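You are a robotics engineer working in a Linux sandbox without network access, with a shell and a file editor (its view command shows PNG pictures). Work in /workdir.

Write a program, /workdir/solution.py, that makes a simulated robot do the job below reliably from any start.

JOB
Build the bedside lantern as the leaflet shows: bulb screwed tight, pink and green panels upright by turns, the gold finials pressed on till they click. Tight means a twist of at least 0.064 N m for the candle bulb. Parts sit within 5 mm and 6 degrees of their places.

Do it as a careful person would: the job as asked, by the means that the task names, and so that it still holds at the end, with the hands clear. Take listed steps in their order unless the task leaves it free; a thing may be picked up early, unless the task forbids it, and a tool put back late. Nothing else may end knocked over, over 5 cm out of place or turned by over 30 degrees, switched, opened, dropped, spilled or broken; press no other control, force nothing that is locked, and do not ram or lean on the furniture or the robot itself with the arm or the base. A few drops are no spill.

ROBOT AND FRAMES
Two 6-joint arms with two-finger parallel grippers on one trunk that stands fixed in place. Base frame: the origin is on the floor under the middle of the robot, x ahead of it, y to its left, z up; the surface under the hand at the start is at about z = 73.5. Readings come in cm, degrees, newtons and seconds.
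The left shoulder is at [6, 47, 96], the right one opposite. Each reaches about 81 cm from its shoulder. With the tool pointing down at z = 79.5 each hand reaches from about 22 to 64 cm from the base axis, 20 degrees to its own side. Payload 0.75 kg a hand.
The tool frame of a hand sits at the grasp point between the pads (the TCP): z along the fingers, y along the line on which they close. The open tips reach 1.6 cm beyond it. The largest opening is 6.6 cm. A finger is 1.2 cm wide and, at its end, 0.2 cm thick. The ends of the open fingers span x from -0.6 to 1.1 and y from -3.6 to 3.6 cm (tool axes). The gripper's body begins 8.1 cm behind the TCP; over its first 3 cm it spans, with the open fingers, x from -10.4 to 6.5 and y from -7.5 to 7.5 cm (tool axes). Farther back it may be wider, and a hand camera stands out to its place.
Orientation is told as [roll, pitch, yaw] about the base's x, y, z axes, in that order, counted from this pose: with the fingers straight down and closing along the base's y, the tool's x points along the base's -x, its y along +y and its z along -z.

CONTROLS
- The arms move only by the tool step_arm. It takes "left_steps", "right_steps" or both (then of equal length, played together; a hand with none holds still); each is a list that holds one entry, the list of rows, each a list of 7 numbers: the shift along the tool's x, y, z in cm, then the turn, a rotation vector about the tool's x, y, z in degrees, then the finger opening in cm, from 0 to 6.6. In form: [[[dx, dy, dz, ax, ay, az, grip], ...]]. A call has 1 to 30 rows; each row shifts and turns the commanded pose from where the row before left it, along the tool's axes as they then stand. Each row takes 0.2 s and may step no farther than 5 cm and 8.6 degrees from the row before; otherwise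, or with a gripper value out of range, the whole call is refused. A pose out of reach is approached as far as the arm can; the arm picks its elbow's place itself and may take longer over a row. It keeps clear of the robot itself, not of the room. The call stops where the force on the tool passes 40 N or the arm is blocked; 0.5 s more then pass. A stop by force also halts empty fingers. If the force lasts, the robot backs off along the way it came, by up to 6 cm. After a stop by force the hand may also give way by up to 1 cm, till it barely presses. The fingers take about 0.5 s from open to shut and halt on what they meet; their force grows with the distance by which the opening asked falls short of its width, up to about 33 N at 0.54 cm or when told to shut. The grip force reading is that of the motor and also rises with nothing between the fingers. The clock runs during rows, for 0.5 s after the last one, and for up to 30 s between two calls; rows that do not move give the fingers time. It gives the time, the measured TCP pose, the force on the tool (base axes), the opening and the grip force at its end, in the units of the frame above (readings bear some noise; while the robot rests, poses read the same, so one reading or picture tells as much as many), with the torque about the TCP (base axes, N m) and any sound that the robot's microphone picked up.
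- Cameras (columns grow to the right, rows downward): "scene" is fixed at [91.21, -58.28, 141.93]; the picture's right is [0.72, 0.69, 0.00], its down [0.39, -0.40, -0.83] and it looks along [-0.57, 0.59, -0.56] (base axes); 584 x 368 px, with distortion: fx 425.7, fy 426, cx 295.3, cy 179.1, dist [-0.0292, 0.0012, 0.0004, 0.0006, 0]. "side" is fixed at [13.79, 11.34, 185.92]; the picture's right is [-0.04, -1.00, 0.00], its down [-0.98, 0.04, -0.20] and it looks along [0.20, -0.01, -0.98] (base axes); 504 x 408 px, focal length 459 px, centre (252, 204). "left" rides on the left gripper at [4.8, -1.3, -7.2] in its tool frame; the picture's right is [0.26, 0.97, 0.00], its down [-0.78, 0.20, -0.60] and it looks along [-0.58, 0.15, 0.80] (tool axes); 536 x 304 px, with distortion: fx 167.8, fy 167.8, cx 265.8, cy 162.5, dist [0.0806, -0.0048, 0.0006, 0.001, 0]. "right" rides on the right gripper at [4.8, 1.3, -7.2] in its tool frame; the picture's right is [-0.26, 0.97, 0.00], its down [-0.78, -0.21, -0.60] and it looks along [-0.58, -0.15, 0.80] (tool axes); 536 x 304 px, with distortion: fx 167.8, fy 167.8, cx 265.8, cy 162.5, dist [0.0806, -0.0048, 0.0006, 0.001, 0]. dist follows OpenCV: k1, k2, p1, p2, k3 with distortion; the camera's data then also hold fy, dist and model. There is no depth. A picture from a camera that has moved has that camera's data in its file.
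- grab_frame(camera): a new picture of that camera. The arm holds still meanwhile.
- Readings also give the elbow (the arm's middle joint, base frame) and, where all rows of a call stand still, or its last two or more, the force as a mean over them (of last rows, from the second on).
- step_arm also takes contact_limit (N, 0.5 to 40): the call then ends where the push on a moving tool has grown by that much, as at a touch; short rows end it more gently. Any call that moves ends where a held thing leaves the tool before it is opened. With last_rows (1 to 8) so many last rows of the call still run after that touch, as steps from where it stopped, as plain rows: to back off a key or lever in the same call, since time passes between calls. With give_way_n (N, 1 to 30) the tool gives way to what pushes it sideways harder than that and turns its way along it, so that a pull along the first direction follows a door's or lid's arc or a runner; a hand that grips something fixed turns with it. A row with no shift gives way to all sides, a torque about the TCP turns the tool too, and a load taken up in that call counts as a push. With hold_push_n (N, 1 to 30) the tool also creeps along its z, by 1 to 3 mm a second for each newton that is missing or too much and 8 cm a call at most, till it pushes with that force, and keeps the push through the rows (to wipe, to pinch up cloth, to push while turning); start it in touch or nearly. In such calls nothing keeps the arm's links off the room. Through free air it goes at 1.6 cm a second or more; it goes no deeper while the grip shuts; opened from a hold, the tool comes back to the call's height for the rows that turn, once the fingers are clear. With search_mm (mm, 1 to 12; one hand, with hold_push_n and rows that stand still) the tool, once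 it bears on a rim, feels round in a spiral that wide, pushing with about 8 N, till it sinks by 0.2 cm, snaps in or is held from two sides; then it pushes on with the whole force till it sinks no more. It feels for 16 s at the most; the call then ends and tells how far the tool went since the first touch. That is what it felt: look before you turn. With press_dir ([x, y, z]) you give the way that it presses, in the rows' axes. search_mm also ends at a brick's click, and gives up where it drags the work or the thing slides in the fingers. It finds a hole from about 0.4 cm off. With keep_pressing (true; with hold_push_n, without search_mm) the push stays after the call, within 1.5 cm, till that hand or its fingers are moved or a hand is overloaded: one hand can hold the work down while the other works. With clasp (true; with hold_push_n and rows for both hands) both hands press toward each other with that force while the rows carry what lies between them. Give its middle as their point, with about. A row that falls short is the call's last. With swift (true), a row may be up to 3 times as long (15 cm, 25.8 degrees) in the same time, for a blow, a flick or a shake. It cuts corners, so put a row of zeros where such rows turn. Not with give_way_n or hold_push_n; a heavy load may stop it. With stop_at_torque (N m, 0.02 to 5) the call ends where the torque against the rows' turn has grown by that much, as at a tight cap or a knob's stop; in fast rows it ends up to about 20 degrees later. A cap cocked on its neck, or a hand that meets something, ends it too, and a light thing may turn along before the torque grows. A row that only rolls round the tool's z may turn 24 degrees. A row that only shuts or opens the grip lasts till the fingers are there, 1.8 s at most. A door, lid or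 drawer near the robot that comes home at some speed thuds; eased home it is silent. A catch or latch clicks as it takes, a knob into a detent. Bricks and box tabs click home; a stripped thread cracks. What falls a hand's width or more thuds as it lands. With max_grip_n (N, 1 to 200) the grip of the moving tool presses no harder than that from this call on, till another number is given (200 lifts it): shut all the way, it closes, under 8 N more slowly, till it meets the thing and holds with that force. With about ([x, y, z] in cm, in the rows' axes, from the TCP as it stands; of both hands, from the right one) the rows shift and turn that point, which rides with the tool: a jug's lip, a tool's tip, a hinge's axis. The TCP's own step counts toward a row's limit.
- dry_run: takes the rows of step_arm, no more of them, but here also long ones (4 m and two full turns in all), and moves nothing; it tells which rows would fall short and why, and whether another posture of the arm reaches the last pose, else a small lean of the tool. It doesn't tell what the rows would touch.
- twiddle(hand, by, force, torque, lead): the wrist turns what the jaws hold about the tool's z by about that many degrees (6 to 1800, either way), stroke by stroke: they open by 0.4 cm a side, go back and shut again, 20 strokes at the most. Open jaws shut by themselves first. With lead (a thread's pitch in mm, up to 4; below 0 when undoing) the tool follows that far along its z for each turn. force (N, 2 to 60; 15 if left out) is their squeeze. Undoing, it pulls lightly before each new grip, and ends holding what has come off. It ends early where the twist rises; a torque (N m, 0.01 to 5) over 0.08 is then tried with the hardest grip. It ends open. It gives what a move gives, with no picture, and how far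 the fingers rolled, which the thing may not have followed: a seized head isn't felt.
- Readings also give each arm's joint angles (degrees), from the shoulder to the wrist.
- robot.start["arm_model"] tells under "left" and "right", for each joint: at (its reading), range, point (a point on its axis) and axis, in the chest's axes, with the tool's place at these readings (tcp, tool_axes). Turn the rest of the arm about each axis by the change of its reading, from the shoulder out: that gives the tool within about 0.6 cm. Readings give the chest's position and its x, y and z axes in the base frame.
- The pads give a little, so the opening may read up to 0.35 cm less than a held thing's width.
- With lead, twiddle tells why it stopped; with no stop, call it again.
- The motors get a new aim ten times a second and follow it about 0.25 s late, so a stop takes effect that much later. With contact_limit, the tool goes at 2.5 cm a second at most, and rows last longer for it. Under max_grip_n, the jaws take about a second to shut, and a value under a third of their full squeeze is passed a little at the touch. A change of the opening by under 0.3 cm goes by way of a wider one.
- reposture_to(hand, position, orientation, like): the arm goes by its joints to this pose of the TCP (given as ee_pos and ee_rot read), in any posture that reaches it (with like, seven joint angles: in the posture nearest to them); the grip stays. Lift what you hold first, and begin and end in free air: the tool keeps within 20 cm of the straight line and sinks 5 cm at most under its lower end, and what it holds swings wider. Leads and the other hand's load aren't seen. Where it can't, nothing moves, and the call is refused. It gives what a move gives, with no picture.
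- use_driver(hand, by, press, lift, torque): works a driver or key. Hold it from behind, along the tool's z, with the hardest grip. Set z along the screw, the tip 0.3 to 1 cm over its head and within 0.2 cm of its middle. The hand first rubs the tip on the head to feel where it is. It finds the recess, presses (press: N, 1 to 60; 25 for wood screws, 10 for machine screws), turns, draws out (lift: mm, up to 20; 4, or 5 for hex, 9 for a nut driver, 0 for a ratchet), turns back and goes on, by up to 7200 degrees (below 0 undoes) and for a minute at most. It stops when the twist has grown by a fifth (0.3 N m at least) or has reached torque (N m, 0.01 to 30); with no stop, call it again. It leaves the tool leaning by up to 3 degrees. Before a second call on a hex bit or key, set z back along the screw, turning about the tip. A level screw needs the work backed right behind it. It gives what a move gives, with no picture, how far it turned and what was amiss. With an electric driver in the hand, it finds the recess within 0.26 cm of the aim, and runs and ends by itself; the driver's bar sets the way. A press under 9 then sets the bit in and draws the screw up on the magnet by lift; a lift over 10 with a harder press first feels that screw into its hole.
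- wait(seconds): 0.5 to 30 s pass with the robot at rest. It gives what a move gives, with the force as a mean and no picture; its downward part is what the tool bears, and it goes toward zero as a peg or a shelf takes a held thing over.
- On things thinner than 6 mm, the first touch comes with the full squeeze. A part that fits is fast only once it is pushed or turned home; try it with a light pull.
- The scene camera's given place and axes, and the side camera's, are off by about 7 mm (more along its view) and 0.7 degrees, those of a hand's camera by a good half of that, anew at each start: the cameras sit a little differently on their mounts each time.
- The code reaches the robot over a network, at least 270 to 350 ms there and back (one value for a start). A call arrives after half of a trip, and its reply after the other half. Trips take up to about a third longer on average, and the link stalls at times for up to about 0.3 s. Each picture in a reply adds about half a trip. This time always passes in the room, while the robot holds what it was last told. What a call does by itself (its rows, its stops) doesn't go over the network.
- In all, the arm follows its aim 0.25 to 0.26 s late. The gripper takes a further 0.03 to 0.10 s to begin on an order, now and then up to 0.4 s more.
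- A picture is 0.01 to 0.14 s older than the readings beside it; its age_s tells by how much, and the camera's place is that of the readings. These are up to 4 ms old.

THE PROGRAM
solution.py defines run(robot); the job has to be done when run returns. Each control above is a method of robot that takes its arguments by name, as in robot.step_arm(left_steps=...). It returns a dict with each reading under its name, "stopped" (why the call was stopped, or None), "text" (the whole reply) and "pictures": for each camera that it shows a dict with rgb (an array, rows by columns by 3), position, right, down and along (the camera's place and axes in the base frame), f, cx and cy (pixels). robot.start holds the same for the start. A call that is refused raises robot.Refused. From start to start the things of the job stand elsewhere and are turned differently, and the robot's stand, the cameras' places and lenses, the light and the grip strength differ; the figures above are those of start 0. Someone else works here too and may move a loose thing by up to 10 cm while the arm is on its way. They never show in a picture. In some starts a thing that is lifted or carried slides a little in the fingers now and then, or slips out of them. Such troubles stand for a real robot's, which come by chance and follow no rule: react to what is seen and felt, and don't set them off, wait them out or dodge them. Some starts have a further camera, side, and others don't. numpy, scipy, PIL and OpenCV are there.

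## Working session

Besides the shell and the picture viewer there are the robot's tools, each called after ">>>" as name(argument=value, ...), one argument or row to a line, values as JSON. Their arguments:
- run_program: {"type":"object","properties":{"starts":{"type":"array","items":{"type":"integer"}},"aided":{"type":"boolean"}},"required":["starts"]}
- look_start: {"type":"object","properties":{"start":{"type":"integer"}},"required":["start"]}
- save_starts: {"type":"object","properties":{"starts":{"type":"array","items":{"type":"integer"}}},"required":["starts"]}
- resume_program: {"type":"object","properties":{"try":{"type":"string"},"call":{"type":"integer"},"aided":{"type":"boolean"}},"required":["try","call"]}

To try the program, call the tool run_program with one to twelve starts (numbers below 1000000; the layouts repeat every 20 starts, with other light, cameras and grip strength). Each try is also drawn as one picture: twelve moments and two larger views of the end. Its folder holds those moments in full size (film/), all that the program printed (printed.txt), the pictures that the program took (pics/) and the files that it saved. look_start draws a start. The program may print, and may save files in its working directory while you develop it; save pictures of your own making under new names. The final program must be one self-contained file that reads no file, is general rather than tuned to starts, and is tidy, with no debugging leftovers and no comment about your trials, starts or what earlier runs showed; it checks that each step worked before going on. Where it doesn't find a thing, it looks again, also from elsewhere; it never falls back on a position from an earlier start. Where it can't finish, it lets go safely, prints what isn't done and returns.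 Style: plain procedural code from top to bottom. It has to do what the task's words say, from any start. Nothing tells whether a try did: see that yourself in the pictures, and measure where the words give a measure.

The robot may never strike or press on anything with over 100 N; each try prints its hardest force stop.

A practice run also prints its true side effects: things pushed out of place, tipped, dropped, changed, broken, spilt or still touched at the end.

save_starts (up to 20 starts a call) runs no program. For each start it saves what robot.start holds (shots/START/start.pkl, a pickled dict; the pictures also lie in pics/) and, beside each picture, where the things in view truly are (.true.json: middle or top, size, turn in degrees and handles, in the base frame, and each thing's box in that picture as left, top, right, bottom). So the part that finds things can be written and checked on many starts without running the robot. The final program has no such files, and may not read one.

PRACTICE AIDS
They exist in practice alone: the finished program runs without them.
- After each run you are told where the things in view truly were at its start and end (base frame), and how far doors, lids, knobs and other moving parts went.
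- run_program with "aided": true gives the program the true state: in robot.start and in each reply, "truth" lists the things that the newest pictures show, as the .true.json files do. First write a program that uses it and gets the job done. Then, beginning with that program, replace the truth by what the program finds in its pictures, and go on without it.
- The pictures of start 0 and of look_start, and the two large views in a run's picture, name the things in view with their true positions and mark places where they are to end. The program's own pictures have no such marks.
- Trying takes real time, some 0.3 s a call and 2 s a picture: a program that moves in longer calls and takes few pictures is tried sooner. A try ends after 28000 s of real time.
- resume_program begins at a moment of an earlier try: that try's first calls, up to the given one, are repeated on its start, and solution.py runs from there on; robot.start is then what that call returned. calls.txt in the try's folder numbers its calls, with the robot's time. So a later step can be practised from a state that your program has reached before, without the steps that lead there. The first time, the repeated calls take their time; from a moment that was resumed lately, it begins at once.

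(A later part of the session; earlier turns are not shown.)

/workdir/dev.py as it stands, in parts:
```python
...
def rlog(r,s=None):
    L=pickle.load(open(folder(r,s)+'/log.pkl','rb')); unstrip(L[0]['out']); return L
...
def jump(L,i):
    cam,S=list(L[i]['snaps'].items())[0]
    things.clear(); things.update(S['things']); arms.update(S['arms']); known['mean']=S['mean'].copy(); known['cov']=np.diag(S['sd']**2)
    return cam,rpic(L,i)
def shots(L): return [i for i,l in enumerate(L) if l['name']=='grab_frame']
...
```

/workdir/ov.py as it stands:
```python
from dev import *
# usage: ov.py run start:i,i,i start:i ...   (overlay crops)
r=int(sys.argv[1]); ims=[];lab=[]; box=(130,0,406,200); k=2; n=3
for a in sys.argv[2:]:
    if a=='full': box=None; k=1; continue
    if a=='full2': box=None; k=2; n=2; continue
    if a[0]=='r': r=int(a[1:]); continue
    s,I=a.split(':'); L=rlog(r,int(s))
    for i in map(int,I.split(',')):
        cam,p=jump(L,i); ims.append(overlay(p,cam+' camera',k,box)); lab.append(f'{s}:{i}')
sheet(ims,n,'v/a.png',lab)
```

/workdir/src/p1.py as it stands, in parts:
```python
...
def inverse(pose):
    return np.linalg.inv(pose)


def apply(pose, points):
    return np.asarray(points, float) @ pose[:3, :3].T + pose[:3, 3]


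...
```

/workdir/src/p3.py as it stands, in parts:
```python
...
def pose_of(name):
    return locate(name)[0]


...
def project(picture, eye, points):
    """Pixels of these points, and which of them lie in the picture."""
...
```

View /workdir/start0/pics/000_scene.png

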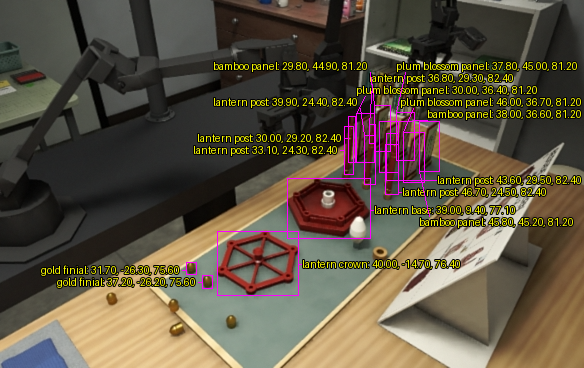

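```bash
cd /workdir && ls runs | tail -20 && ls runs/011_start16 && grep -v " find " runs/011_start16/notes.txt | sed -n '150,330p' | cut -c1-170
```

```text
005_start16
005_start7
005_start8
005_start9
006_start0
006_start13
006_start3
006_start9
007_start9
008_start9
009_start9
010_start9
011_start0
011_start13
011_start16
011_start18
011_start3
011_start7
011_start8
011_start9
calls.txt
cp.pkl
film
film.png
log.pkl
notes.txt
pics
printed.txt
solution.py
[211 398s] CHECKPOINT
[211 398s] plan 0.11 left post 5  0.00
[213 402s] inspect post 5 11/0.90
[215 404s] inspect post 5 38/0.92
[217 407s] inspect post 5 51/0.93
[217 407s] at post 5 [-0.   -0.01  0.05]
[218 409s] opening 1.37
[220 410s] inspect post 5 48/0.79
[220 410s] held [ 0.   -0.   -0.01  0.08  1.08 -0.1 ]
[223 416s] inspect post 5 41/0.55 base 57/0.92
[223 416s] again 0.56 [ 0.06 -0.01 -0.13  0.13  0.68  0.11]
[225 420s] inspect post 5 26/0.71 base 67/0.83
[227 422s] inspect post 5 23/0.81 base 69/0.81
[227 422s] hover [-0.01  0.03  2.79] 0.46 [ 0.04  0.   -0.08  0.11  0.51  0.03]
[229 424s] inspect post 5 22/0.69 base 69/0.82
[229 424s] mouth [0.03 0.14 1.18] 0.10 [ 1.5 -0.2  2.3]
[231 427s] inspect post 5 21/0.70 base 65/0.79
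[231 427s] bottom [-0.23 -0.31  0.07] 0.72 [-0.6  0.9 12.7]
[233 429s] inspect post 5 21/0.83 base 66/0.73
[235 432s] inspect post 5 1/0.44 base 67/0.84
[235 432s] placed post 5 [-0.23 -0.3   0.1 ] 0.78
[235 432s] CHECKPOINT
[235 432s] plan 0.11 left post 6  0.00
[237 434s] inspect post 6 8/0.87
[239 437s] inspect post 6 38/0.89
[241 439s] inspect post 6 49/0.88
[241 439s] at post 6 [-0.03 -0.04 -0.08]
[242 441s] opening 1.39
[244 443s] inspect post 6 49/0.67
[244 443s] held [ 0.01 -0.01 -0.02 -0.02  0.75 -0.1 ]
[247 449s] inspect post 6 33/0.77 base 23/0.97
[249 452s] inspect post 6 25/0.75 base 41/0.95
[251 455s] inspect post 6 22/0.74 base 47/1.00
[251 455s] hover [ 0.03 -0.07  2.73] 0.38 [-0.01  0.01 -0.01 -0.14  0.22 -0.07]
[253 457s] inspect post 6 21/0.77 base 50/1.00
[253 457s] mouth [ 0.08 -0.01  1.26] 0.62 [0.5 0.  3. ]
[255 460s] inspect post 6 23/0.82 base 54/1.00
[255 460s] bottom [-0.41  0.07  0.09] 0.27 [ 1.5 -2.3 13.6]
[257 462s] inspect post 6 17/0.69 base 60/0.96
[259 465s] inspect post 6 1/0.00 base 51/0.92
[259 465s] placed post 6 [-0.39  0.06  0.1 ] 2.18
[259 465s] CHECKPOINT
[259 465s] plan 0.93 left pink 1  0.00
[261 469s] inspect pink 1 12/0.88
[263 472s] inspect pink 1 17/0.79
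[265 474s] inspect pink 1 23/0.96
[265 474s] at pink 1 [ 0.09 -0.04  0.  ]
[266 476s] opening 0.42
[268 478s] inspect pink 1 21/0.88
[268 478s] held [-0.    0.02 -0.02 -0.42  0.07 -0.22]
[271 486s] inspect pink 1 12/0.75 base 66/1.00
[273 490s] inspect pink 1 10/0.79 base 68/0.90
[275 493s] inspect pink 1 3/0.33 base 77/0.96
[275 493s] hover [ 0.08 -0.07  2.08] 0.06 [-0.    0.02 -0.02 -0.48  0.02 -0.36]
[277 495s] inspect pink 1 4/0.74 base 64/0.97
[277 495s] mouth [-0.88 -0.71  1.53] 0.76 [ 1.4 -6.7 13.8]
[279 498s] inspect pink 1 3/0.33 base 79/0.95
[279 498s] hover [-0.53 -0.27  1.9 ] 0.16 [-0.    0.02 -0.01 -0.49 -0.01 -0.41]
[281 499s] inspect pink 1 3/0.30 base 78/0.94
[281 499s] hover [-0.42 -0.24  1.98] 0.38 [-0.    0.02 -0.02 -0.49  0.01 -0.36]
[283 501s] inspect pink 1 3/0.30 base 78/0.91
[283 501s] hover [-0.3  -0.02  2.23] 0.31 [-0.    0.02 -0.04 -0.48  0.03 -0.3 ]
[285 503s] inspect pink 1 3/0.34 base 78/0.94
[285 503s] hover [-0.21 -0.13  2.22] 0.28 [-0.    0.02 -0.02 -0.49  0.04 -0.34]
[287 506s] inspect pink 1 4/0.74 base 81/0.96
[287 506s] mouth [-0.45 -0.69  1.55] 1.02 [ 1.4 -6.2 14.9]
[289 508s] inspect pink 1 3/0.39 base 77/0.95
[289 508s] hover [-0.06 -0.03  1.82] 0.22 [-0.01  0.01 -0.02 -0.48  0.04  0.15]
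[291 510s] inspect pink 1 2/0.48 base 79/0.96
[291 510s] mouth [-0.18 -0.51  1.6 ] 0.86 [ 1.  -6.9 13.1]
[293 512s] inspect pink 1 3/0.32 base 77/0.94
[293 512s] hover [-0.18  0.04  1.94] 0.34 [-0.    0.01 -0.02 -0.47  0.08  0.19]
[295 515s] inspect pink 1 2/0.48 base 78/0.95
[295 515s] mouth [-0.19 -0.44  1.57] 0.74 [ 0.  -1.8 10.5]
[297 517s] inspect pink 1 4/0.36 base 78/0.96
[297 517s] hover [0.02 0.04 2.07] 0.06 [-0.01  0.01 -0.04 -0.47 -0.04  0.08]
[299 520s] inspect pink 1 3/0.38 base 80/0.93
[299 520s] mouth [-0.61 -0.46  1.43] 0.47 [ 2.  -5.4 12.3]
[299 520s] TROUBLE the pink 1 doesn't go into its place
[308 534s] missing []
[308 534s] CHECKPOINT
[310 538s] inspect pink 1 11/0.78 base 66/1.00
[312 542s] inspect pink 1 8/0.84 base 67/0.89
[314 544s] inspect pink 1 4/0.67 base 80/0.94
[314 544s] hover [-0.22  0.11  2.22] 0.34 [-0.11  0.01 -0.17 -0.54 -1.03 -0.47]
[316 546s] inspect pink 1 5/0.38 base 82/0.96
[316 546s] mouth [-0.48 -0.63  1.52] 0.96 [ 0.6 -5.  13.1]
[318 549s] inspect pink 1 4/0.58 base 79/0.95
[318 549s] hover [-0.4   0.13  1.81] 0.50 [-0.11  0.   -0.15 -0.56 -1.08 -0.58]
[320 550s] inspect pink 1 3/0.45 base 78/0.95
[320 550s] hover [-0.25 -0.06  2.01] 0.23 [-0.11  0.   -0.16 -0.55 -1.06 -0.55]
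[322 552s] inspect pink 1 3/0.45 base 78/0.95
[322 552s] hover [-0.21 -0.05  1.93] 0.11 [-0.11  0.   -0.16 -0.55 -1.07 -0.57]
[324 555s] inspect pink 1 3/0.38 base 80/0.95
[324 555s] mouth [-0.31 -0.5   1.53] 0.85 [ 0.3 -4.1 12. ]
[326 557s] inspect pink 1 3/0.45 base 79/0.95
[326 557s] hover [-0.19 -0.01  1.85] 0.25 [-0.11  0.   -0.16 -0.55 -1.05 -0.52]
[328 559s] inspect pink 1 4/0.46 base 79/0.95
[328 559s] mouth [-0.4  -0.5   1.46] 0.91 [ 2.1 -6.4 13. ]
[330 562s] inspect pink 1 5/0.72 base 78/0.93
[330 562s] hover [-0.11  0.21  1.96] 0.25 [-0.1   0.01 -0.2  -0.52 -1.25 -0.88]
[332 564s] inspect pink 1 3/0.67 base 78/0.95
[332 564s] mouth [-0.08 -0.23  1.59] 0.64 [-3.3  0.8  9.9]
[334 566s] inspect pink 1 5/0.52 base 78/0.95
[334 566s] hover [0.11 0.13 2.09] 0.09 [-0.09  0.01 -0.19 -0.52 -1.25 -1.01]
[336 568s] inspect pink 1 3/0.49 base 79/0.95
[336 568s] mouth [-0.35 -0.57  1.45] 0.99 [ 0.2 -4.1 11.6]
[338 570s] inspect pink 1 4/0.35 base 79/0.92
[338 570s] hover [0.02 0.   2.3 ] 0.12 [-0.1   0.01 -0.19 -0.51 -1.28 -0.98]
[340 573s] inspect pink 1 4/0.63 base 80/0.96
[340 573s] mouth [-0.62 -0.57  1.32] 0.98 [ 1.4 -5.7 12.5]
[340 573s] TROUBLE the pink 1 doesn't go into its place
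[349 587s] gone post 2 22.40 0.24
[349 587s] missing []
[349 587s] CHECKPOINT
[351 593s] inspect pink 1 19/0.89 base 74/1.00
[353 596s] inspect pink 1 10/0.80 base 65/1.00
[355 599s] inspect pink 1 4/0.23 base 78/0.97
[355 599s] hover [0.17 0.   1.95] 0.15 [ 0.13  0.02 -0.41 -0.27 -5.21 -0.39]
[357 602s] inspect pink 1 6/0.49 base 77/0.94
[357 602s] mouth [-0.92 -0.67  1.44] 1.01 [ 2.2 -6.4 13.4]
[359 604s] inspect pink 1 4/0.47 base 78/0.94
[359 604s] hover [-0.41  0.09  2.25] 0.27 [ 0.13  0.02 -0.45 -0.24 -5.26 -0.18]
[361 606s] inspect pink 1 3/0.33 base 79/0.94
[361 606s] hover [-0.23 -0.26  2.26] 0.41 [ 0.13  0.02 -0.46 -0.23 -5.22 -0.1 ]
[363 608s] inspect pink 1 4/0.46 base 80/0.93
[363 608s] hover [-0.17  0.07  2.28] 0.22 [ 0.13  0.03 -0.5  -0.21 -5.26 -0.17]
[365 610s] inspect pink 1 3/0.30 base 79/0.94
[365 610s] mouth [-0.61 -0.55  1.51] 0.93 [ 1.3 -7.3 14.6]
[367 612s] inspect pink 1 4/0.46 base 79/0.94
[367 612s] hover [-0.18  0.13  2.02] 0.23 [ 0.13  0.03 -0.49 -0.23 -5.28 -0.29]
[369 615s] inspect pink 1 4/0.23 base 80/0.94
[369 615s] mouth [-0.49 -0.5   1.48] 0.92 [ 0.7 -4.3 13.1]
[371 617s] inspect pink 1 3/0.31 base 80/0.93
[371 617s] hover [-0.01  0.07  2.21] 0.20 [ 0.13  0.03 -0.49 -0.23 -5.43 -0.31]
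[373 619s] inspect pink 1 5/0.20 base 79/0.94
[373 619s] mouth [-0.3  -0.45  1.48] 0.82 [ 0.9 -2.5 13.1]
[375 621s] inspect pink 1 4/0.46 base 78/0.95
[375 621s] hover [0.01 0.01 2.08] 0.21 [ 0.13  0.03 -0.49 -0.22 -5.37 -0.43]
[377 624s] inspect pink 1 4/0.23 base 76/0.93
[377 624s] mouth [-0.84 -0.44  1.24] 0.61 [ 0.  -2.9 12.3]
[379 626s] inspect pink 1 3/0.60 base 79/0.95
[379 626s] hover [-0.13 -0.04  2.06] 0.07 [ 0.13  0.03 -0.49 -0.22 -5.4  -0.51]
[381 629s] inspect pink 1 4/0.49 base 79/0.97
[381 629s] mouth [-0.64 -0.38  1.22] 0.48 [ 1.6 -6.7 14.1]
[381 629s] TROUBLE the pink 1 doesn't go into its place
[390 643s] missing []
[390 643s] CHECKPOINT
[392 647s] inspect pink 1 18/0.60 base 69/1.00
[392 647s] again 0.73 [  0.41   0.01  -0.77   0.2  -10.83  -0.34]
[394 651s] inspect pink 1 10/0.85 base 62/1.00
[396 654s] inspect pink 1 4/0.66 base 71/0.95
[396 654s] hover [ 0.25 -0.01  1.81] 0.21 [ 0.27  0.02 -0.73  0.22 -9.56 -0.23]
[398 655s] inspect pink 1 7/0.75 base 71/0.95
[398 655s] hover [0.09 0.4  1.89] 0.60 [ 0.27  0.03 -0.77  0.26 -9.65 -0.24]
[400 657s] inspect pink 1 4/0.58 base 71/0.97
[400 657s] hover [ 0.21 -0.26  2.37] 0.58 [ 0.27  0.03 -0.79  0.3  -9.68 -0.09]
[402 659s] inspect pink 1 5/0.72 base 71/0.95
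[402 659s] hover [-0.11  0.11  2.18] 0.28 [ 0.27  0.03 -0.79  0.3  -9.7   0.12]
[404 662s] inspect pink 1 6/0.60 base 70/0.97
[404 662s] mouth [ 0.09 -0.01  0.7 ] 0.45 [0.1 1.4 1.1]
[406 664s] inspect pink 1 6/0.40 base 68/0.97
[406 664s] bottom [ 0.15 -0.13 -0.06] 0.64 [-4.5  4.7  3.9]
[408 666s] inspect pink 1 3/0.99 base 69/0.96
[410 669s] inspect pink 1 0/0.86 base 70/0.99
[410 669s] placed pink 1 [ 0.15 -0.13 -0.05] 0.53
[410 669s] CHECKPOINT
[410 669s] plan 0.81 left pink 3  0.00
[412 675s] inspect pink 3 14/0.89
[414 677s] inspect pink 3 18/0.88
[416 680s] inspect pink 3 21/0.91
[416 680s] at pink 3 [ 0.05 -0.04  0.02]
[417 682s] opening 0.41
[419 684s] inspect pink 3 20/0.76
[419 684s] held [-0.01  0.02 -0.02  0.06 -0.2  -0.06]
[422 690s] inspect pink 3 12/0.99 base 47/0.93
[424 694s] inspect pink 3 9/1.00 base 46/0.76
[426 697s] inspect pink 3 5/0.99 base 46/0.71
[426 697s] hover [0.04 0.04 2.07] 0.31 [-0.02  0.01 -0.06 -0.   -0.38 -0.22]
[428 699s] inspect pink 3 5/0.79 base 46/0.70
[428 699s] mouth [-0.01 -0.05  0.68] 0.13 [ 0.6 -0.3  3.1]
```

```bash
cd /workdir && python ov.py 11 full2 16:297,299,402,404 && cat util.py | head -60
```

```text
import pickle, json, numpy as np, cv2, glob, os
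def load(s): return pickle.load(open(f'/workdir/shots/{s}/start.pkl','rb'))
def truth(s):
    out={}
    for f in glob.glob(f'/workdir/shots/{s}/pics/*.true.json'):
        for t in json.load(open(f))['things']:
            out[(t['name'],tuple(t['centre']))]=t
    return list(out.values())
def up(im,k): return cv2.resize(im,None,fx=k,fy=k,interpolation=cv2.INTER_CUBIC)
def save(p,im): cv2.imwrite(p,np.ascontiguousarray(im[...,::-1]))
def proj(cam,P):
    P=np.asarray(P,float); d=P-cam['position']
    x=d@cam['right']; y=d@cam['down']; z=d@cam['along']
    x=x/z;y=y/z
    if cam.get('dist') is not None:
        k1,k2,p1,p2,k3=cam['dist']; r2=x*x+y*y; f=1+k1*r2+k2*r2*r2+k3*r2**3
        x,y=x*f+2*p1*x*y+p2*(r2+2*x*x), y*f+p1*(r2+2*y*y)+2*p2*x*y
    return np.stack([cam['f']*x+cam['cx'],cam.get('fy',cam['f'])*y+cam['cy']],-1)
def ortho(cam,z,x0=15,x1=70,y0=-55,y1=55,k=8):
    xs=np.arange(x1,x0,-1/k); ys=np.arange(y1,y0,-1/k)
    X,Y=np.meshgrid(xs,ys,indexing='ij'); uv=proj(cam,np.stack([X,Y,np.full_like(X,z)],-1)).astype(np.float32)
    return cv2.remap(cam['rgb'],uv[...,0],uv[...,1],cv2.INTER_CUBIC)
def log(r): return pickle.load(open(glob.glob(f'/workdir/runs/{r}*/log.pkl')[0],'rb'))
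def pic(L,i):
    return list(L[i][2]['pictures'].values())[0]
def sheet(ims,n,p,labels=None):
    ims=[np.ascontiguousarray(i) for i in ims]
    if labels is not None:
        for i,l in zip(ims,labels): cv2.putText(i,str(l),(5,22),0,.7,(255,255,0),2)
    while len(ims)%n: ims.append(np.zeros_like(ims[0]))
    save(p,np.vstack([np.hstack(ims[i:i+n]) for i in range(0,len(ims),n)]))
def virt(cam,uv,f=600,size=(500,500),upv=(0,0,1)):
    d=(uv[0]-cam['cx'])/cam['f'],(uv[1]-cam['cy'])/cam['f']
    a=cam['along']+d[0]*cam['right']+d[1]*cam['down']; a=a/np.linalg.norm(a)
    r=np.cross(a,upv); r/=np.linalg.norm(r); dn=np.cross(a,r)
    U,V=np.meshgrid(np.arange(size[0])-size[0]/2,np.arange(size[1])-size[1]/2)
    P=cam['position']+a+U[...,None]/f*r+V[...,None]/f*dn
    m=proj(cam,P).astype(np.float32)
    return cv2.remap(cam['rgb'],m[...,0],m[...,1],cv2.INTER_CUBIC),dict(position=cam['position'],right=r,down=dn,along=a,f=f,cx=size[0]/2,cy=size[1]/2)
def gam(im,g=.65): return (255*(im/255.)**g).astype(np.uint8)
```

View /workdir/v/a.png

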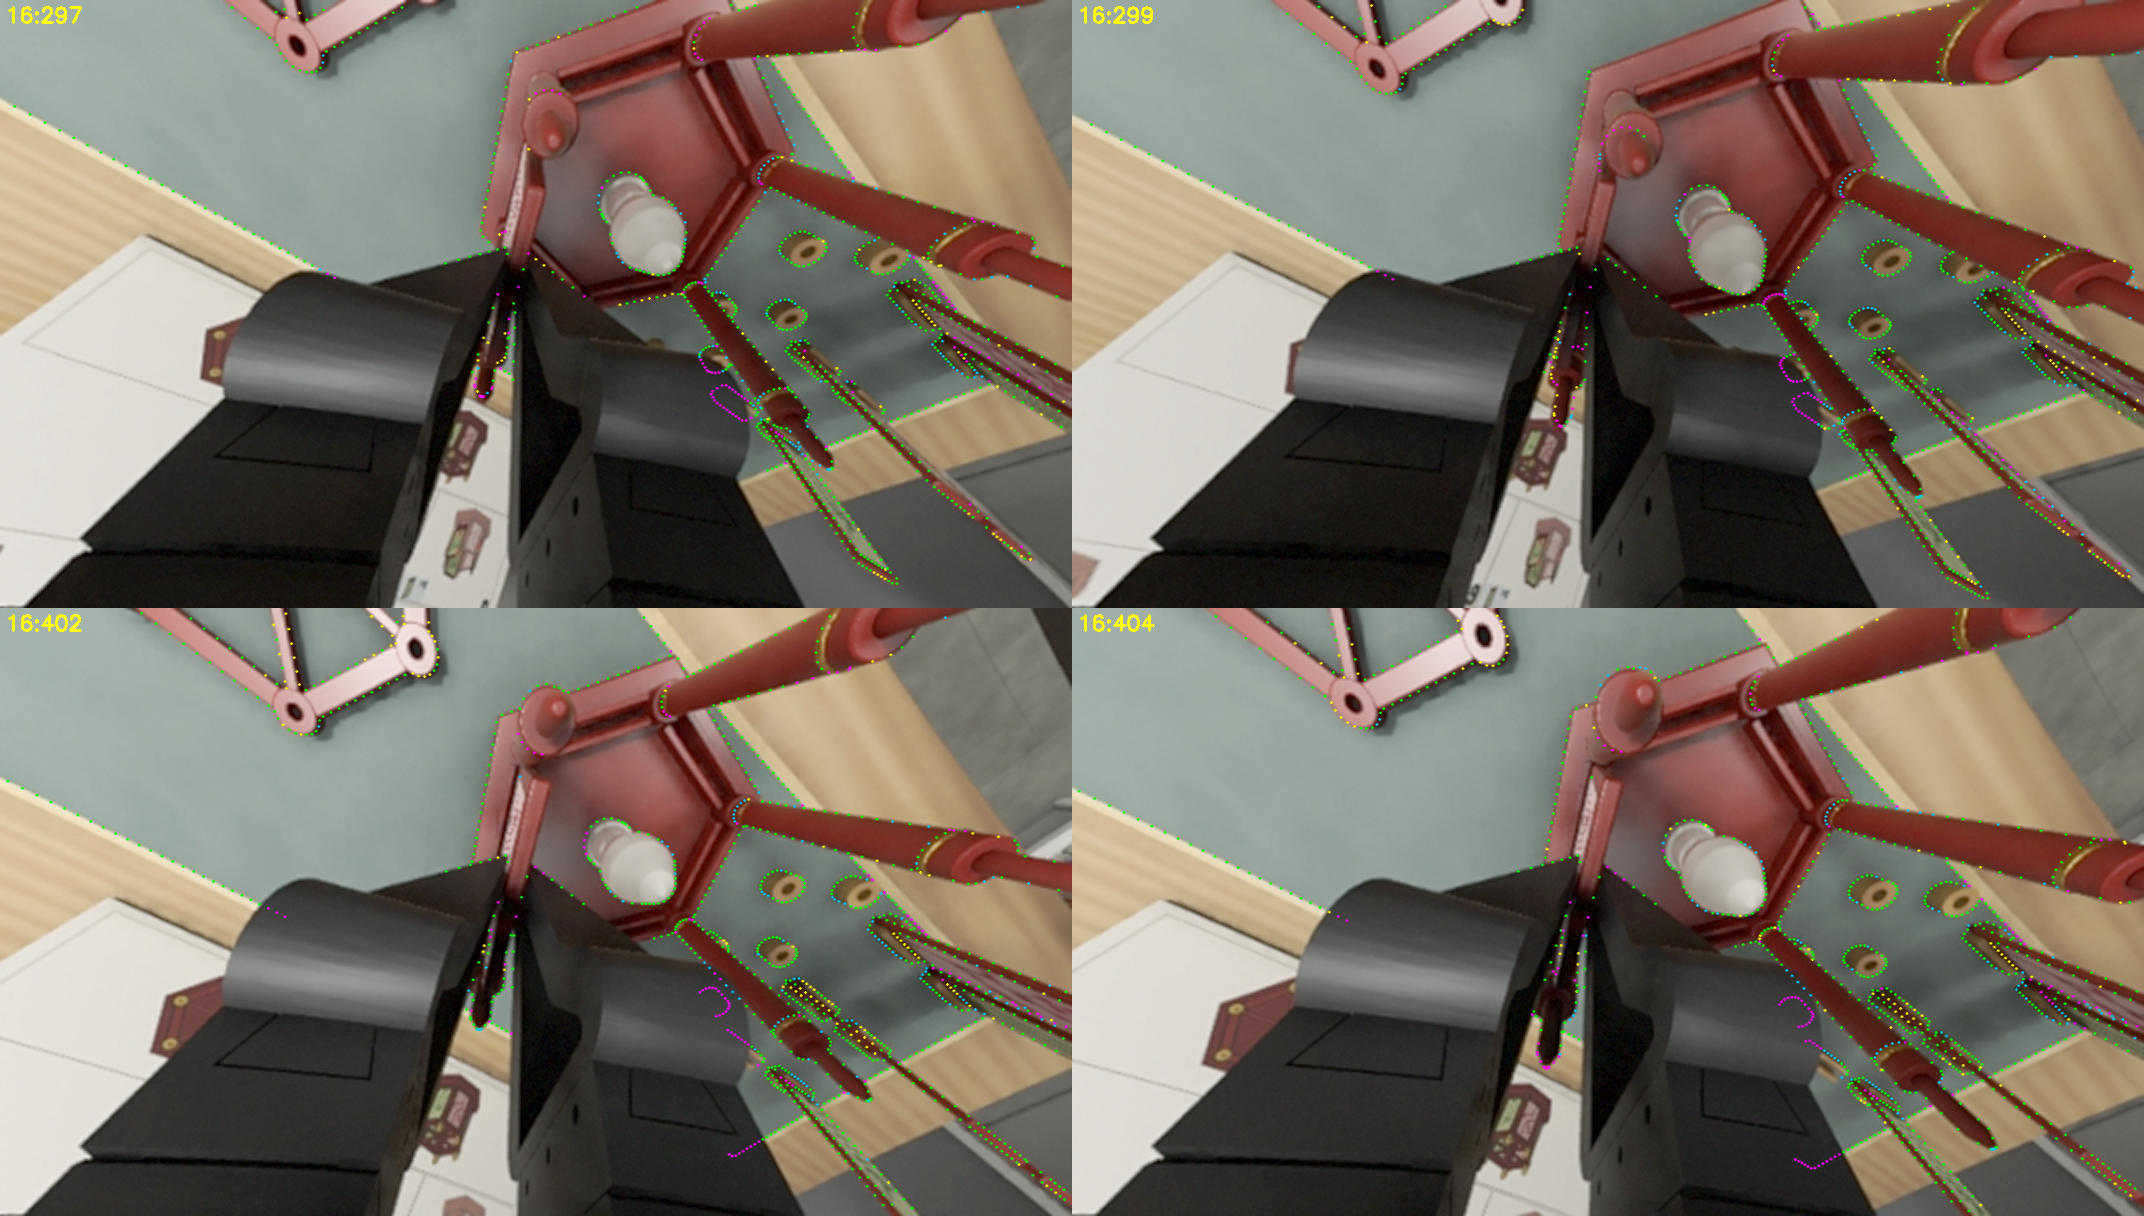

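```bash
cd /workdir && grep -v " find " runs/011_start8/notes.txt | sed -n '1,30p' | cut -c1-260; echo; grep -n "TROUBLE\|gone\|REFUSED" runs/011_start{0,3,7,9,13,18}/notes.txt | cut -c1-150 | sed 's/runs.011_//;s/notes.txt//'
```

```text
[24 38s] missing ['post 6', 'pink 3', 'green 3']
[46 104s] missing []
[46 104s] plan 0.06 right base  15.00
[49 121s] inspect base 78/0.97
[51 124s] inspect base 96/1.00
[53 127s] inspect base 95/0.95
[53 127s] at base [ 0.07  0.09 -0.04]
[54 128s] opening 2.59
[56 130s] inspect base 90/0.99
[56 130s] held [ 0.    0.01 -0.03 -0.13 -2.49 -0.32]
[57 133s] step_arm ['stops so far: 1, the hardest at 40 N', 'stopped in row 6 (right hand): the force on the tool passed its limit at 40 N (the readings are from after the stop); the commanded pose is now the measured one']
[58 134s] reposture_to ['stops so far: 1, the hardest at 40 N']
[58 134s] TROUBLE the right arm was stopped: stopped in row 6 (right hand): the force on the tool passed its limit at 40 N (the readings are from after the stop); the commanded pose is now the measured one
[59 137s] step_arm ['stops so far: 2, the hardest at 40 N', 'stopped in row 10 (right hand): the force on the tool passed its limit at 40 N (the readings are from after the stop); the commanded pose is now the measured one']
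[60 138s] reposture_to ['stops so far: 2, the hardest at 40 N']
[60 138s] TROUBLE the right arm was stopped: stopped in row 10 (right hand): the force on the tool passed its limit at 40 N (the readings are from after the stop); the commanded pose is now the measured one
[61 140s] step_arm ['stops so far: 3, the hardest at 40 N', 'stopped in row 5 (right hand): the force on the tool passed its limit at 40 N (the readings are from after the stop); the commanded pose is now the measured one']
[62 141s] reposture_to ['stops so far: 3, the hardest at 40 N']
[62 141s] TROUBLE the right arm was stopped: stopped in row 5 (right hand): the force on the tool passed its limit at 40 N (the readings are from after the stop); the commanded pose is now the measured one
[63 143s] step_arm ['stops so far: 4, the hardest at 40 N', 'stopped in row 5 (right hand): the force on the tool passed its limit at 40 N (the readings are from after the stop); the commanded pose is now the measured one']
[64 144s] reposture_to ['stops so far: 4, the hardest at 40 N']
[64 144s] TROUBLE the right arm was stopped: stopped in row 5 (right hand): the force on the tool passed its limit at 40 N (the readings are from after the stop); the commanded pose is now the measured one
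[65 146s] step_arm ['stops so far: 5, the hardest at 40 N', 'stopped in row 5 (right hand): the force on the tool passed its limit at 40 N (the readings are from after the stop); the commanded pose is now the measured one']
[66 147s] reposture_to ['stops so far: 5, the hardest at 40 N']
[66 147s] TROUBLE the right arm was stopped: stopped in row 5 (right hand): the force on the tool passed its limit at 40 N (the readings are from after the stop); the commanded pose is now the measured one
[67 148s] step_arm ['stops so far: 6, the hardest at 40 N', 'stopped in row 5 (right hand): the force on the tool passed its limit at 40 N (the readings are from after the stop); the commanded pose is now the measured one']
[68 150s] reposture_to ['stops so far: 6, the hardest at 40 N']
[68 150s] Traceback (most recent call last):
  File "solution.py", line 1485, in run
    else: _run(robot)

start0/:148:[73 152s] TROUBLE the bulb isn't where it was
start0/:149:[82 167s] gone bulb 55.42 0.08
start0/:251:[104 211s] TROUBLE no bulb could be put in its place
start0/:316:[134 275s] TROUBLE no bulb could be put in its place
start0/:372:[164 333s] TROUBLE no bulb could be put in its place
start0/:428:[194 391s] TROUBLE no bulb could be put in its place
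start3/:382:[356 620s] TROUBLE the pink 1 doesn't go into its place
start3/:523:[480 820s] TROUBLE the pink 1 doesn't go into its place
start3/:524:[489 833s] gone green 3 73.45 0.28
start3/:639:[573 975s] TROUBLE the pink 3 doesn't go into its place
start3/:640:[582 989s] gone pink 1 19.54 0.11
start3/:666:[603 1027s] gone green 3 35.68 0.16
start3/:720:[623 1065s] TROUBLE the pink 3 doesn't go into its place
start3/:775:[657 1138s] REFUSED reposture_to it found no way there; nothing moved
start7/:445:[382 674s] TROUBLE the pink 1 doesn't go into its place
start7/:465:[395 697s] TROUBLE the pink 1 isn't where it was
start7/:466:[404 711s] gone post 2 12.14 0.24
start7/:496:[406 718s] TROUBLE the pink 1 isn't where it was
start7/:533:[434 758s] TROUBLE the pink 1 doesn't go into its place
start7/:570:[471 821s] TROUBLE the fingers missed the pink 1
start7/:571:[481 840s] gone post 2 41.41 0.18
start7/:572:[481 840s] gone pink 1 161.30 0.22
start9/:402:[384 620s] TROUBLE the pink 2 doesn't go into its place
start9/:475:[437 715s] TROUBLE the pink 2 doesn't go into its place
start9/:552:[492 813s] TROUBLE the pink 2 doesn't go into its place
start9/:628:[547 910s] TROUBLE the pink 2 doesn't go into its place
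start9/:708:[604 1010s] TROUBLE the pink 2 doesn't go into its place
start9/:709:[614 1030s] gone green 3 23.08 0.29
start13/:311:[291 522s] TROUBLE the post 6 isn't where it was
start13/:312:[300 536s] gone post 6 30.27 0.06
start13/:368:[322 577s] TROUBLE no post could be put in its place
start13/:424:[352 638s] TROUBLE no post could be put in its place
start13/:480:[382 699s] TROUBLE no post could be put in its place
start13/:536:[412 760s] TROUBLE no post could be put in its place
start18/:216:[46 107s] TROUBLE no bulb could be put in its place
start18/:574:[420 769s] TROUBLE the pink 1 doesn't go into its place
start18/:603:[451 818s] TROUBLE the pink 1 doesn't go into its place
start18/:638:[484 874s] TROUBLE the pink 1 isn't where it was
start18/:681:[521 936s] TROUBLE the pink 1 doesn't go into its place
start18/:682:[531 958s] gone green 2 13.53 0.00
```

```bash
cd /workdir && cat > t20.py <<'E'
from dev import *
# in-hand change between pictures: mean abs difference inside the held part's silhouette near the fingers
for s in (0,3,7,9,13,16,18):
    L=rlog(11,s); last=None; out=[]
    for i in shots(L):
        if 'snaps' not in L[i]: continue
        cam,S=list(L[i]['snaps'].items())[0]; h=S['arms'][cam]['held']
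        if not h or not h.startswith('post'): last=None; continue
        cam,p=jump(L,i)
        if last is None or last[0]!=h:
            T=inverse(pose_of(cam+' camera'))@pose_of(h); line=apply(T,[[0,0,z] for z in np.arange(9,13,.02)]); last=[h,line,None]; out.append('\n%d %s @%d:'%(s,h,i))
        T0=last[1]
        u=project(p,np.eye(4),T0)[0]
        tip=project(p,np.eye(4),apply(inverse(pose_of(cam+' camera'))@pose_of(h),[[0,0,0],[0,0,3]]))[0]
        e=inverse(pose_of(cam))@pose_of(h)
        out.append('%.1f,%.1f'%(e[0,3],e[2,3]-12.7))
    print(' '.join(out))
E
python t20.py 2>&1 | cut -c1-170
```

```text
3 post 1 @141: 4.4,-0.9 4.4,-0.9 4.4,-0.9 4.5,-1.0 4.6,-1.0 4.8,-1.2 
3 post 2 @165: 4.2,-1.0 4.3,-0.9 4.4,-0.9 4.4,-0.8 4.6,-0.9 4.6,-0.9 4.8,-1.0 4.9,-1.0 
3 post 3 @193: 4.3,-0.7 4.3,-0.7 4.3,-0.7 4.3,-0.7 4.4,-0.7 4.7,-0.9 
3 post 4 @217: 0.5,-0.1 0.4,-0.1 0.4,-0.2 0.3,-0.2 0.3,-0.3 0.2,-0.3 
3 post 4 @243: 0.2,0.0 0.3,0.1 0.3,0.0 0.2,0.0 0.2,0.0 0.2,-0.0 
3 post 5 @267: 0.2,0.0 0.1,-0.0 0.1,-0.0 0.1,-0.0 0.2,-0.1 0.2,-0.0 0.3,-0.1 0.4,-0.1 
3 post 6 @295: 0.4,0.1 0.3,0.1 0.3,0.1 0.3,0.1 0.3,0.0 0.5,-0.0

7 post 1 @138: 6.3,-1.9 6.3,-1.9 6.3,-1.9 6.3,-2.0 6.4,-2.0 6.6,-2.1 
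7 post 4 @165: 5.9,-1.4 5.8,-1.4 5.9,-1.4 6.0,-1.5 6.1,-1.5 6.1,-1.5 6.2,-1.6 6.2,-1.6 6.2,-1.6 6.2,-1.6 
7 post 2 @197: 4.2,-0.7 4.1,-0.7 4.1,-0.7 4.2,-0.7 4.3,-0.7 4.5,-0.8 4.6,-0.8 4.8,-0.9 
7 post 3 @225: 2.3,-0.1 2.1,-0.1 2.2,-0.1 2.2,-0.1 2.2,-0.1 2.2,-0.2 
7 post 5 @249: 0.1,-0.1 -0.0,-0.1 0.1,-0.2 0.1,-0.2 0.2,-0.2 0.3,-0.2 
7 post 6 @273: 0.3,0.0 0.3,-0.0 0.5,-0.1 0.7,-0.1 0.7,-0.1 0.9,-0.1

9 post 1 @138: 4.3,-0.6 4.2,-0.5 4.3,-0.5 4.3,-0.5 4.3,-0.4 4.6,-0.6 
9 post 5 @165: 6.1,-1.5 6.1,-1.5 6.1,-1.5 6.1,-1.5 6.1,-1.5 6.1,-1.5 6.1,-1.5 6.1,-1.5 6.3,-1.6 6.3,-1.6 6.3,-1.6 6.6,-1.8 
9 post 2 @201: 3.9,-0.6 3.9,-0.6 4.0,-0.6 4.0,-0.6 4.1,-0.6 4.0,-0.6 4.2,-0.7 4.2,-0.7 4.3,-0.7 4.3,-0.7 4.5,-0.8 4.8,-1.0 
9 post 3 @237: 4.3,-0.7 4.3,-0.7 4.3,-0.7 4.3,-0.7 4.4,-0.7 4.3,-0.7 4.5,-0.8 4.5,-0.8 4.5,-0.8 4.5,-0.8 4.5,-0.8 4.6,-0.8 4.7,-0.9 
9 post 4 @275: -0.0,-0.0 -0.0,-0.0 -0.0,-0.0 -0.0,-0.1 0.0,-0.1 0.0,-0.1 0.1,-0.1 0.1,-0.1 0.1,-0.1 0.2,-0.1 0.2,-0.1 0.3,-0.2 
9 post 6 @311: 0.3,0.2 0.3,0.1 0.3,0.1 0.3,0.1 0.3,0.1 0.3,0.0 0.3,0.0 0.3,-0.0 0.4,-0.1 0.5,-0.1 0.5,-0.1 0.5,-0.2 0.6,-0.2 0.6,-0.2

13 post 1 @136: 1.9,-0.2 1.7,-0.1 1.7,-0.1 1.6,-0.1 1.5,-0.0 1.4,-0.0 
13 post 2 @160: 2.2,-0.3 2.2,-0.3 2.1,-0.3 2.2,-0.4 2.1,-0.3 2.2,-0.4 
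13 post 3 @184: 0.1,-0.1 -0.0,-0.1 -0.1,-0.1 -0.1,-0.1 -0.3,-0.1 -0.4,-0.1 
13 post 4 @208: 0.0,-0.1 -0.0,-0.1 -0.1,-0.1 -0.0,-0.2 -0.0,-0.2 0.1,-0.2 
13 post 5 @232: -0.0,-0.2 -0.0,-0.2 -0.0,-0.2 -0.1,-0.2 -0.1,-0.2 -0.1,-0.3 
13 post 6 @256: -0.1,-0.2 -0.1,-0.2 -0.1,-0.2 -0.1,-0.2 -0.0,-0.3 0.0,-0.3 0.1,-0.3 0.1,-0.2 0.2,-0.3 0.3,-0.3 0.3,-0.3 0.3,-0.2 0.6,-0.3 0.6,-0.3

16 post 1 @124: 2.2,-0.2 2.0,-0.1 2.1,-0.1 2.1,-0.1 2.2,-0.2 2.3,-0.3 
16 post 2 @148: 0.3,-0.0 0.2,-0.1 0.1,-0.1 0.1,-0.1 0.2,-0.1 0.3,-0.2 
16 post 3 @172: 0.2,-0.0 0.1,-0.1 0.1,-0.1 0.0,-0.1 0.0,-0.1 0.1,-0.2 
16 post 4 @196: 0.3,-0.0 0.3,-0.0 0.3,-0.1 0.3,-0.1 0.4,-0.2 0.4,-0.3 
16 post 5 @220: 0.3,-0.1 0.3,-0.1 0.3,-0.1 0.2,-0.1 0.2,-0.1 0.3,-0.2 
16 post 6 @244: 0.2,0.1 0.2,0.0 0.1,0.1 0.1,0.1 0.2,0.1 0.3,-0.1

18 post 5 @167: 6.3,-1.8 6.2,-1.7 6.2,-1.7 6.2,-1.7 6.3,-1.7 6.4,-1.8 6.4,-1.8 6.6,-1.9 
18 post 1 @195: 4.1,-0.7 4.1,-0.7 4.1,-0.7 4.1,-0.7 4.2,-0.7 4.2,-0.7 4.2,-0.8 4.4,-0.8 
18 post 2 @223: 4.2,-0.5 4.2,-0.5 4.2,-0.6 4.2,-0.6 4.2,-0.6 4.2,-0.6 4.2,-0.6 4.2,-0.6 4.3,-0.6 4.3,-0.6 4.4,-0.7 4.5,-0.7 
18 post 3 @261: 0.2,0.1 0.1,0.1 0.0,0.1 0.1,0.1 0.1,0.1 0.2,0.0 
18 post 4 @285: 0.2,0.2 0.2,0.1 0.1,0.1 0.1,0.2 0.1,0.2 0.1,0.2 0.2,0.1 0.3,0.1 
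18 post 6 @313: -0.1,-0.1 -0.1,-0.1 -0.1,-0.1 -0.1,-0.1 -0.1,-0.1 0.0,-0.1 
18 post 6 @337: 0.3,-0.1 0.4,-0.1 0.4,-0.1 0.3,-0.1 0.3,-0.1 0.3,-0.1
```

```bash
cd /workdir && cat > t21.py <<'E'
from dev import *
L=rlog(11,8)
for i in range(52,62):
    o=L[i]['out']
    if 'right_ee_pos' in o: print(i,L[i]['name'],o['right_ee_pos'],o['right_ee_rot'],o['right_contact_force'],o['right_moment'],o['right_opening'],o['right_joint angles'])
    if i in(57,59): print(np.array(L[i]['kw']['right_steps'][0]))
E
python t21.py; tail -12 runs/011_start8/printed.txt | cut -c1-300; grep -h "again" runs/011_start*/notes.txt | wc -l; sed -n 128,150p runs/011_start0/notes.txt | cut -c1-150; sed -n 285,311p runs/011_start13/notes.txt | cut -c1-150
```

```text
52 step_arm [48.84, -4.66, 79.71] [-1.5, -15.3, 36.0] [1.0, 0.2, 3.1] [-0.08, 0.13, -0.02] 4.29 [46.0, 51.6, 0.0, 60.0, -5.1, 53.7, 12.7]
54 step_arm [48.87, -4.74, 79.64] [-1.5, -15.3, 36.0] [-1.8, -1.0, 4.3] [-0.2, 0.06, -0.02] 2.59 [46.0, 51.6, 0.0, 60.0, -5.1, 53.7, 12.7]
55 step_arm [48.36, -5.24, 79.66] [-1.7, -13.0, 35.8] [11.6, 11.8, -14.2] [0.13, -0.18, 0.01] 2.59 [45.9, 51.5, 0.0, 59.7, -4.8, 56.3, 12.5]
57 step_arm [47.4, -6.24, 81.59] [-2.8, -7.0, 35.8] [2.6, 1.8, -3.1] [-0.11, 0.03, -0.01] 2.59 [45.9, 51.4, 0.0, 55.4, -4.4, 67.0, 11.8]
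[[ 0.95 -0.04  1.24  0.23  1.98 -0.07  0.  ]
 [-0.36 -0.06 -1.53  0.04 -0.    0.06  0.  ]
 [-0.53 -0.09 -2.29  0.06 -0.01  0.1   0.  ]
 [-0.53 -0.1  -2.29  0.06 -0.01  0.12  0.  ]
 [-0.53 -0.1  -2.29  0.05 -0.    0.13  0.  ]
 [-0.52 -0.1  -2.29  0.05 -0.    0.14  0.  ]
 [-0.52 -0.1  -2.29  0.04  0.    0.16  0.  ]
 [-0.02 -0.04 -0.37  0.38  1.86  0.04  0.  ]
 [-0.51 -0.09 -2.28  0.02  0.01  0.22  0.  ]
 [-0.62 -0.19 -3.94 -0.52 -2.75  0.32  0.  ]
 [-0.21 -0.07 -1.23 -0.16 -1.14  0.09  0.  ]
 [-0.08 -0.02 -0.46 -0.08 -0.44  0.03  0.  ]]
58 reposture_to [47.34, -6.33, 81.56] [-2.9, -6.6, 35.8] [-0.1, 0.1, -8.3] [-0.02, -0.11, 0.03] 2.59 [45.9, 51.4, 0.0, 55.4, -4.3, 67.3, 11.7]
59 step_arm [47.22, -6.66, 93.17] [-3.8, -2.3, 34.7] [1.7, 1.8, -2.2] [-0.1, 0.1, 0.02] 2.59 [45.9, 51.9, 0.0, 31.9, -4.2, 94.7, 10.8]
[[ 0.   -0.07 -0.79  0.07  0.41  0.04  0.  ]
 [-0.19 -0.1  -1.62  0.03 -0.    0.08  0.  ]
 [-0.28 -0.14 -2.43  0.04 -0.    0.14  0.  ]
 [-0.27 -0.14 -2.43  0.04  0.    0.15  0.  ]
 [-0.27 -0.14 -2.43  0.03  0.    0.17  0.  ]
 [ 0.07 -0.06 -0.53  0.37  1.87  0.05  0.  ]
 [-0.25 -0.13 -2.43  0.    0.01  0.23  0.  ]
 [-0.26 -0.29 -4.34 -0.55 -3.09  0.35  0.  ]
 [-0.08  0.12 -2.12 -0.41 -1.93 -0.1   0.  ]
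 [ 0.04 -0.06 -0.67 -0.11 -0.67  0.01  0.  ]
 [-0.05 -0.03 -0.48 -0.09 -0.49  0.04  0.  ]]
60 reposture_to [47.13, -6.68, 93.1] [-3.8, -2.1, 34.7] [10.0, 9.7, -3.1] [-0.01, -0.09, 0.01] 2.59 [45.9, 51.9, 0.0, 32.0, -4.2, 94.8, 10.8]
61 step_arm [46.6, -7.15, 93.5] [-4.1, -0.5, 34.6] [-10.1, -9.6, -7.9] [-0.12, 0.0, 0.01] 2.59 [45.9, 51.5, 0.0, 32.1, -4.2, 96.8, 10.8]
the right arm was stopped: stopped in row 6 (right hand): the force on the tool passed its limit at 40 N (the readings are from after the stop); the commanded pose is now the measured one
the right arm was stopped: stopped in row 10 (right hand): the force on the tool passed its limit at 40 N (the readings are from after the stop); the commanded pose is now the measured one
the right arm was stopped: stopped in row 5 (right hand): the force on the tool passed its limit at 40 N (the readings are from after the stop); the commanded pose is now the measured one
the right arm was stopped: stopped in row 5 (right hand): the force on the tool passed its limit at 40 N (the readings are from after the stop); the commanded pose is now the measured one
the right arm was stopped: stopped in row 5 (right hand): the force on the tool passed its limit at 40 N (the readings are from after the stop); the commanded pose is now the measured one
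h>.Trouble: the right arm was stopped: stopped in row 5 (right hand): the force on the tool passed its limit at 40 N (the readings are from after the stop); the commanded pose is now the measured one

162
[59 131s] inspect bulb 25/0.59 base 37/1.00
[59 131s] again 0.71 [-0.09 -0.01  0.18 -1.39  0.18  1.82]
[61 134s] inspect bulb 38/0.65 base 88/0.90
[63 137s] inspect bulb 41/0.49 base 95/0.89
[63 137s] again 0.72 [-0.13  0.02 -0.32 -0.43 17.42 -0.6 ]
[63 137s] hover [0.14 1.46 2.51] 15.41 [-0.13  0.02 -0.32 -0.43 17.42 -0.6 ]
[65 142s] inspect bulb 36/0.44 base 94/0.91
[65 142s] again 0.51 [-0.    0.02 -0.27  0.08 25.91 -2.17]
[65 142s] hover [0.05 0.33 1.8 ] 1.10 [-0.15  0.02 -0.33 -0.23 17.82 -0.46]
[67 145s] inspect bulb 36/0.54 base 93/0.94
[67 145s] again 0.55 [-0.09  0.03 -0.38 -1.01 10.72  2.24]
[67 145s] hover [0.   0.04 1.87] 1.45 [-0.16  0.03 -0.36 -0.18 16.26 -0.18]
[69 147s] inspect bulb 26/0.51 base 98/0.87
[69 147s] again 0.63 [-0.27  0.01 -0.43 -0.01 13.36 -0.99]
[69 147s] mouth [-0.    0.13  0.53] 0.20 [-3.9  4.   2.6]
[71 150s] inspect bulb 20/0.42 base 96/0.85
[71 150s] again 0.56 [-0.33 -0.01 -0.13 -0.28 13.91 -0.24]
[71 150s] bottom [-0.03 -0.05 -0.32] 0.41 [-3.7  3.1  3.9]
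[73 152s] inspect bulb 16/0.25 base 95/0.71
[73 152s] again 0.31 [ 0.02 -0.05  0.45  1.01 -0.88  0.07]
[73 152s] TROUBLE the bulb isn't where it was
[82 167s] gone bulb 55.42 0.08
[82 167s] find bulb 0.00 [63.6 -1.2 74.4] 1.00
[267 493s] hover [ 0.31 -0.16  2.47] 0.77 [-0.08  0.04 -0.11 -0.68 -0.14  0.24]
[269 495s] inspect post 6 23/0.87 base 58/0.97
[269 495s] hover [ 0.3  -0.12  2.51] 0.78 [-0.07  0.05 -0.12 -0.74 -0.05  0.31]
[271 497s] inspect post 6 26/0.86 base 56/0.97
[271 497s] hover [0.08 0.06 2.66] 0.13 [-0.08  0.05 -0.1  -0.74  0.12  0.34]
[273 500s] inspect post 6 28/0.71 base 59/0.96
[273 500s] mouth [-0.59  0.19  2.01] 0.51 [ 1.1 -1.3 15. ]
[275 502s] inspect post 6 27/0.77 base 56/0.95
[275 502s] hover [0.01 0.05 2.7 ] 0.38 [-0.15  0.05 -0.11 -0.58  1.35  0.18]
[277 504s] inspect post 6 29/0.69 base 60/0.94
[277 504s] mouth [-0.59  0.2   1.95] 0.77 [ 1.5 -2.5 13.5]
[279 506s] inspect post 6 26/0.75 base 58/0.95
[279 506s] hover [-0.15  0.15  2.79] 0.37 [-0.25  0.05 -0.07 -0.6   2.05  0.18]
[281 509s] inspect post 6 28/0.85 base 56/0.98
[281 509s] mouth [ 0.22 -0.03  1.27] 1.12 [ 0.7 -0.7  2.7]
[283 511s] inspect post 6 30/0.63 base 59/0.96
[283 511s] bottom [-0.61  0.26 -0.1 ] 0.53 [ 1.9 -4.1 11. ]
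[285 514s] inspect post 6 24/0.43 base 63/0.84
[285 514s] again 0.42 [ 0.    0.05 -0.49 -2.75  0.04 -0.05]
[287 517s] inspect post 6 6/0.00 base 76/0.89
[287 517s] placed post 6 [-0.6   0.25 -0.15] 2.01
[287 517s] CHECKPOINT
[287 517s] plan 0.29 left post 6  0.00
[289 520s] inspect post 6 1/0.00
[291 522s] inspect post 6 10/0.10
[291 522s] again 0.32 [ 0.01  0.02 -0.09 -2.16  0.5  -0.  ]
[291 522s] TROUBLE the post 6 isn't where it was
```

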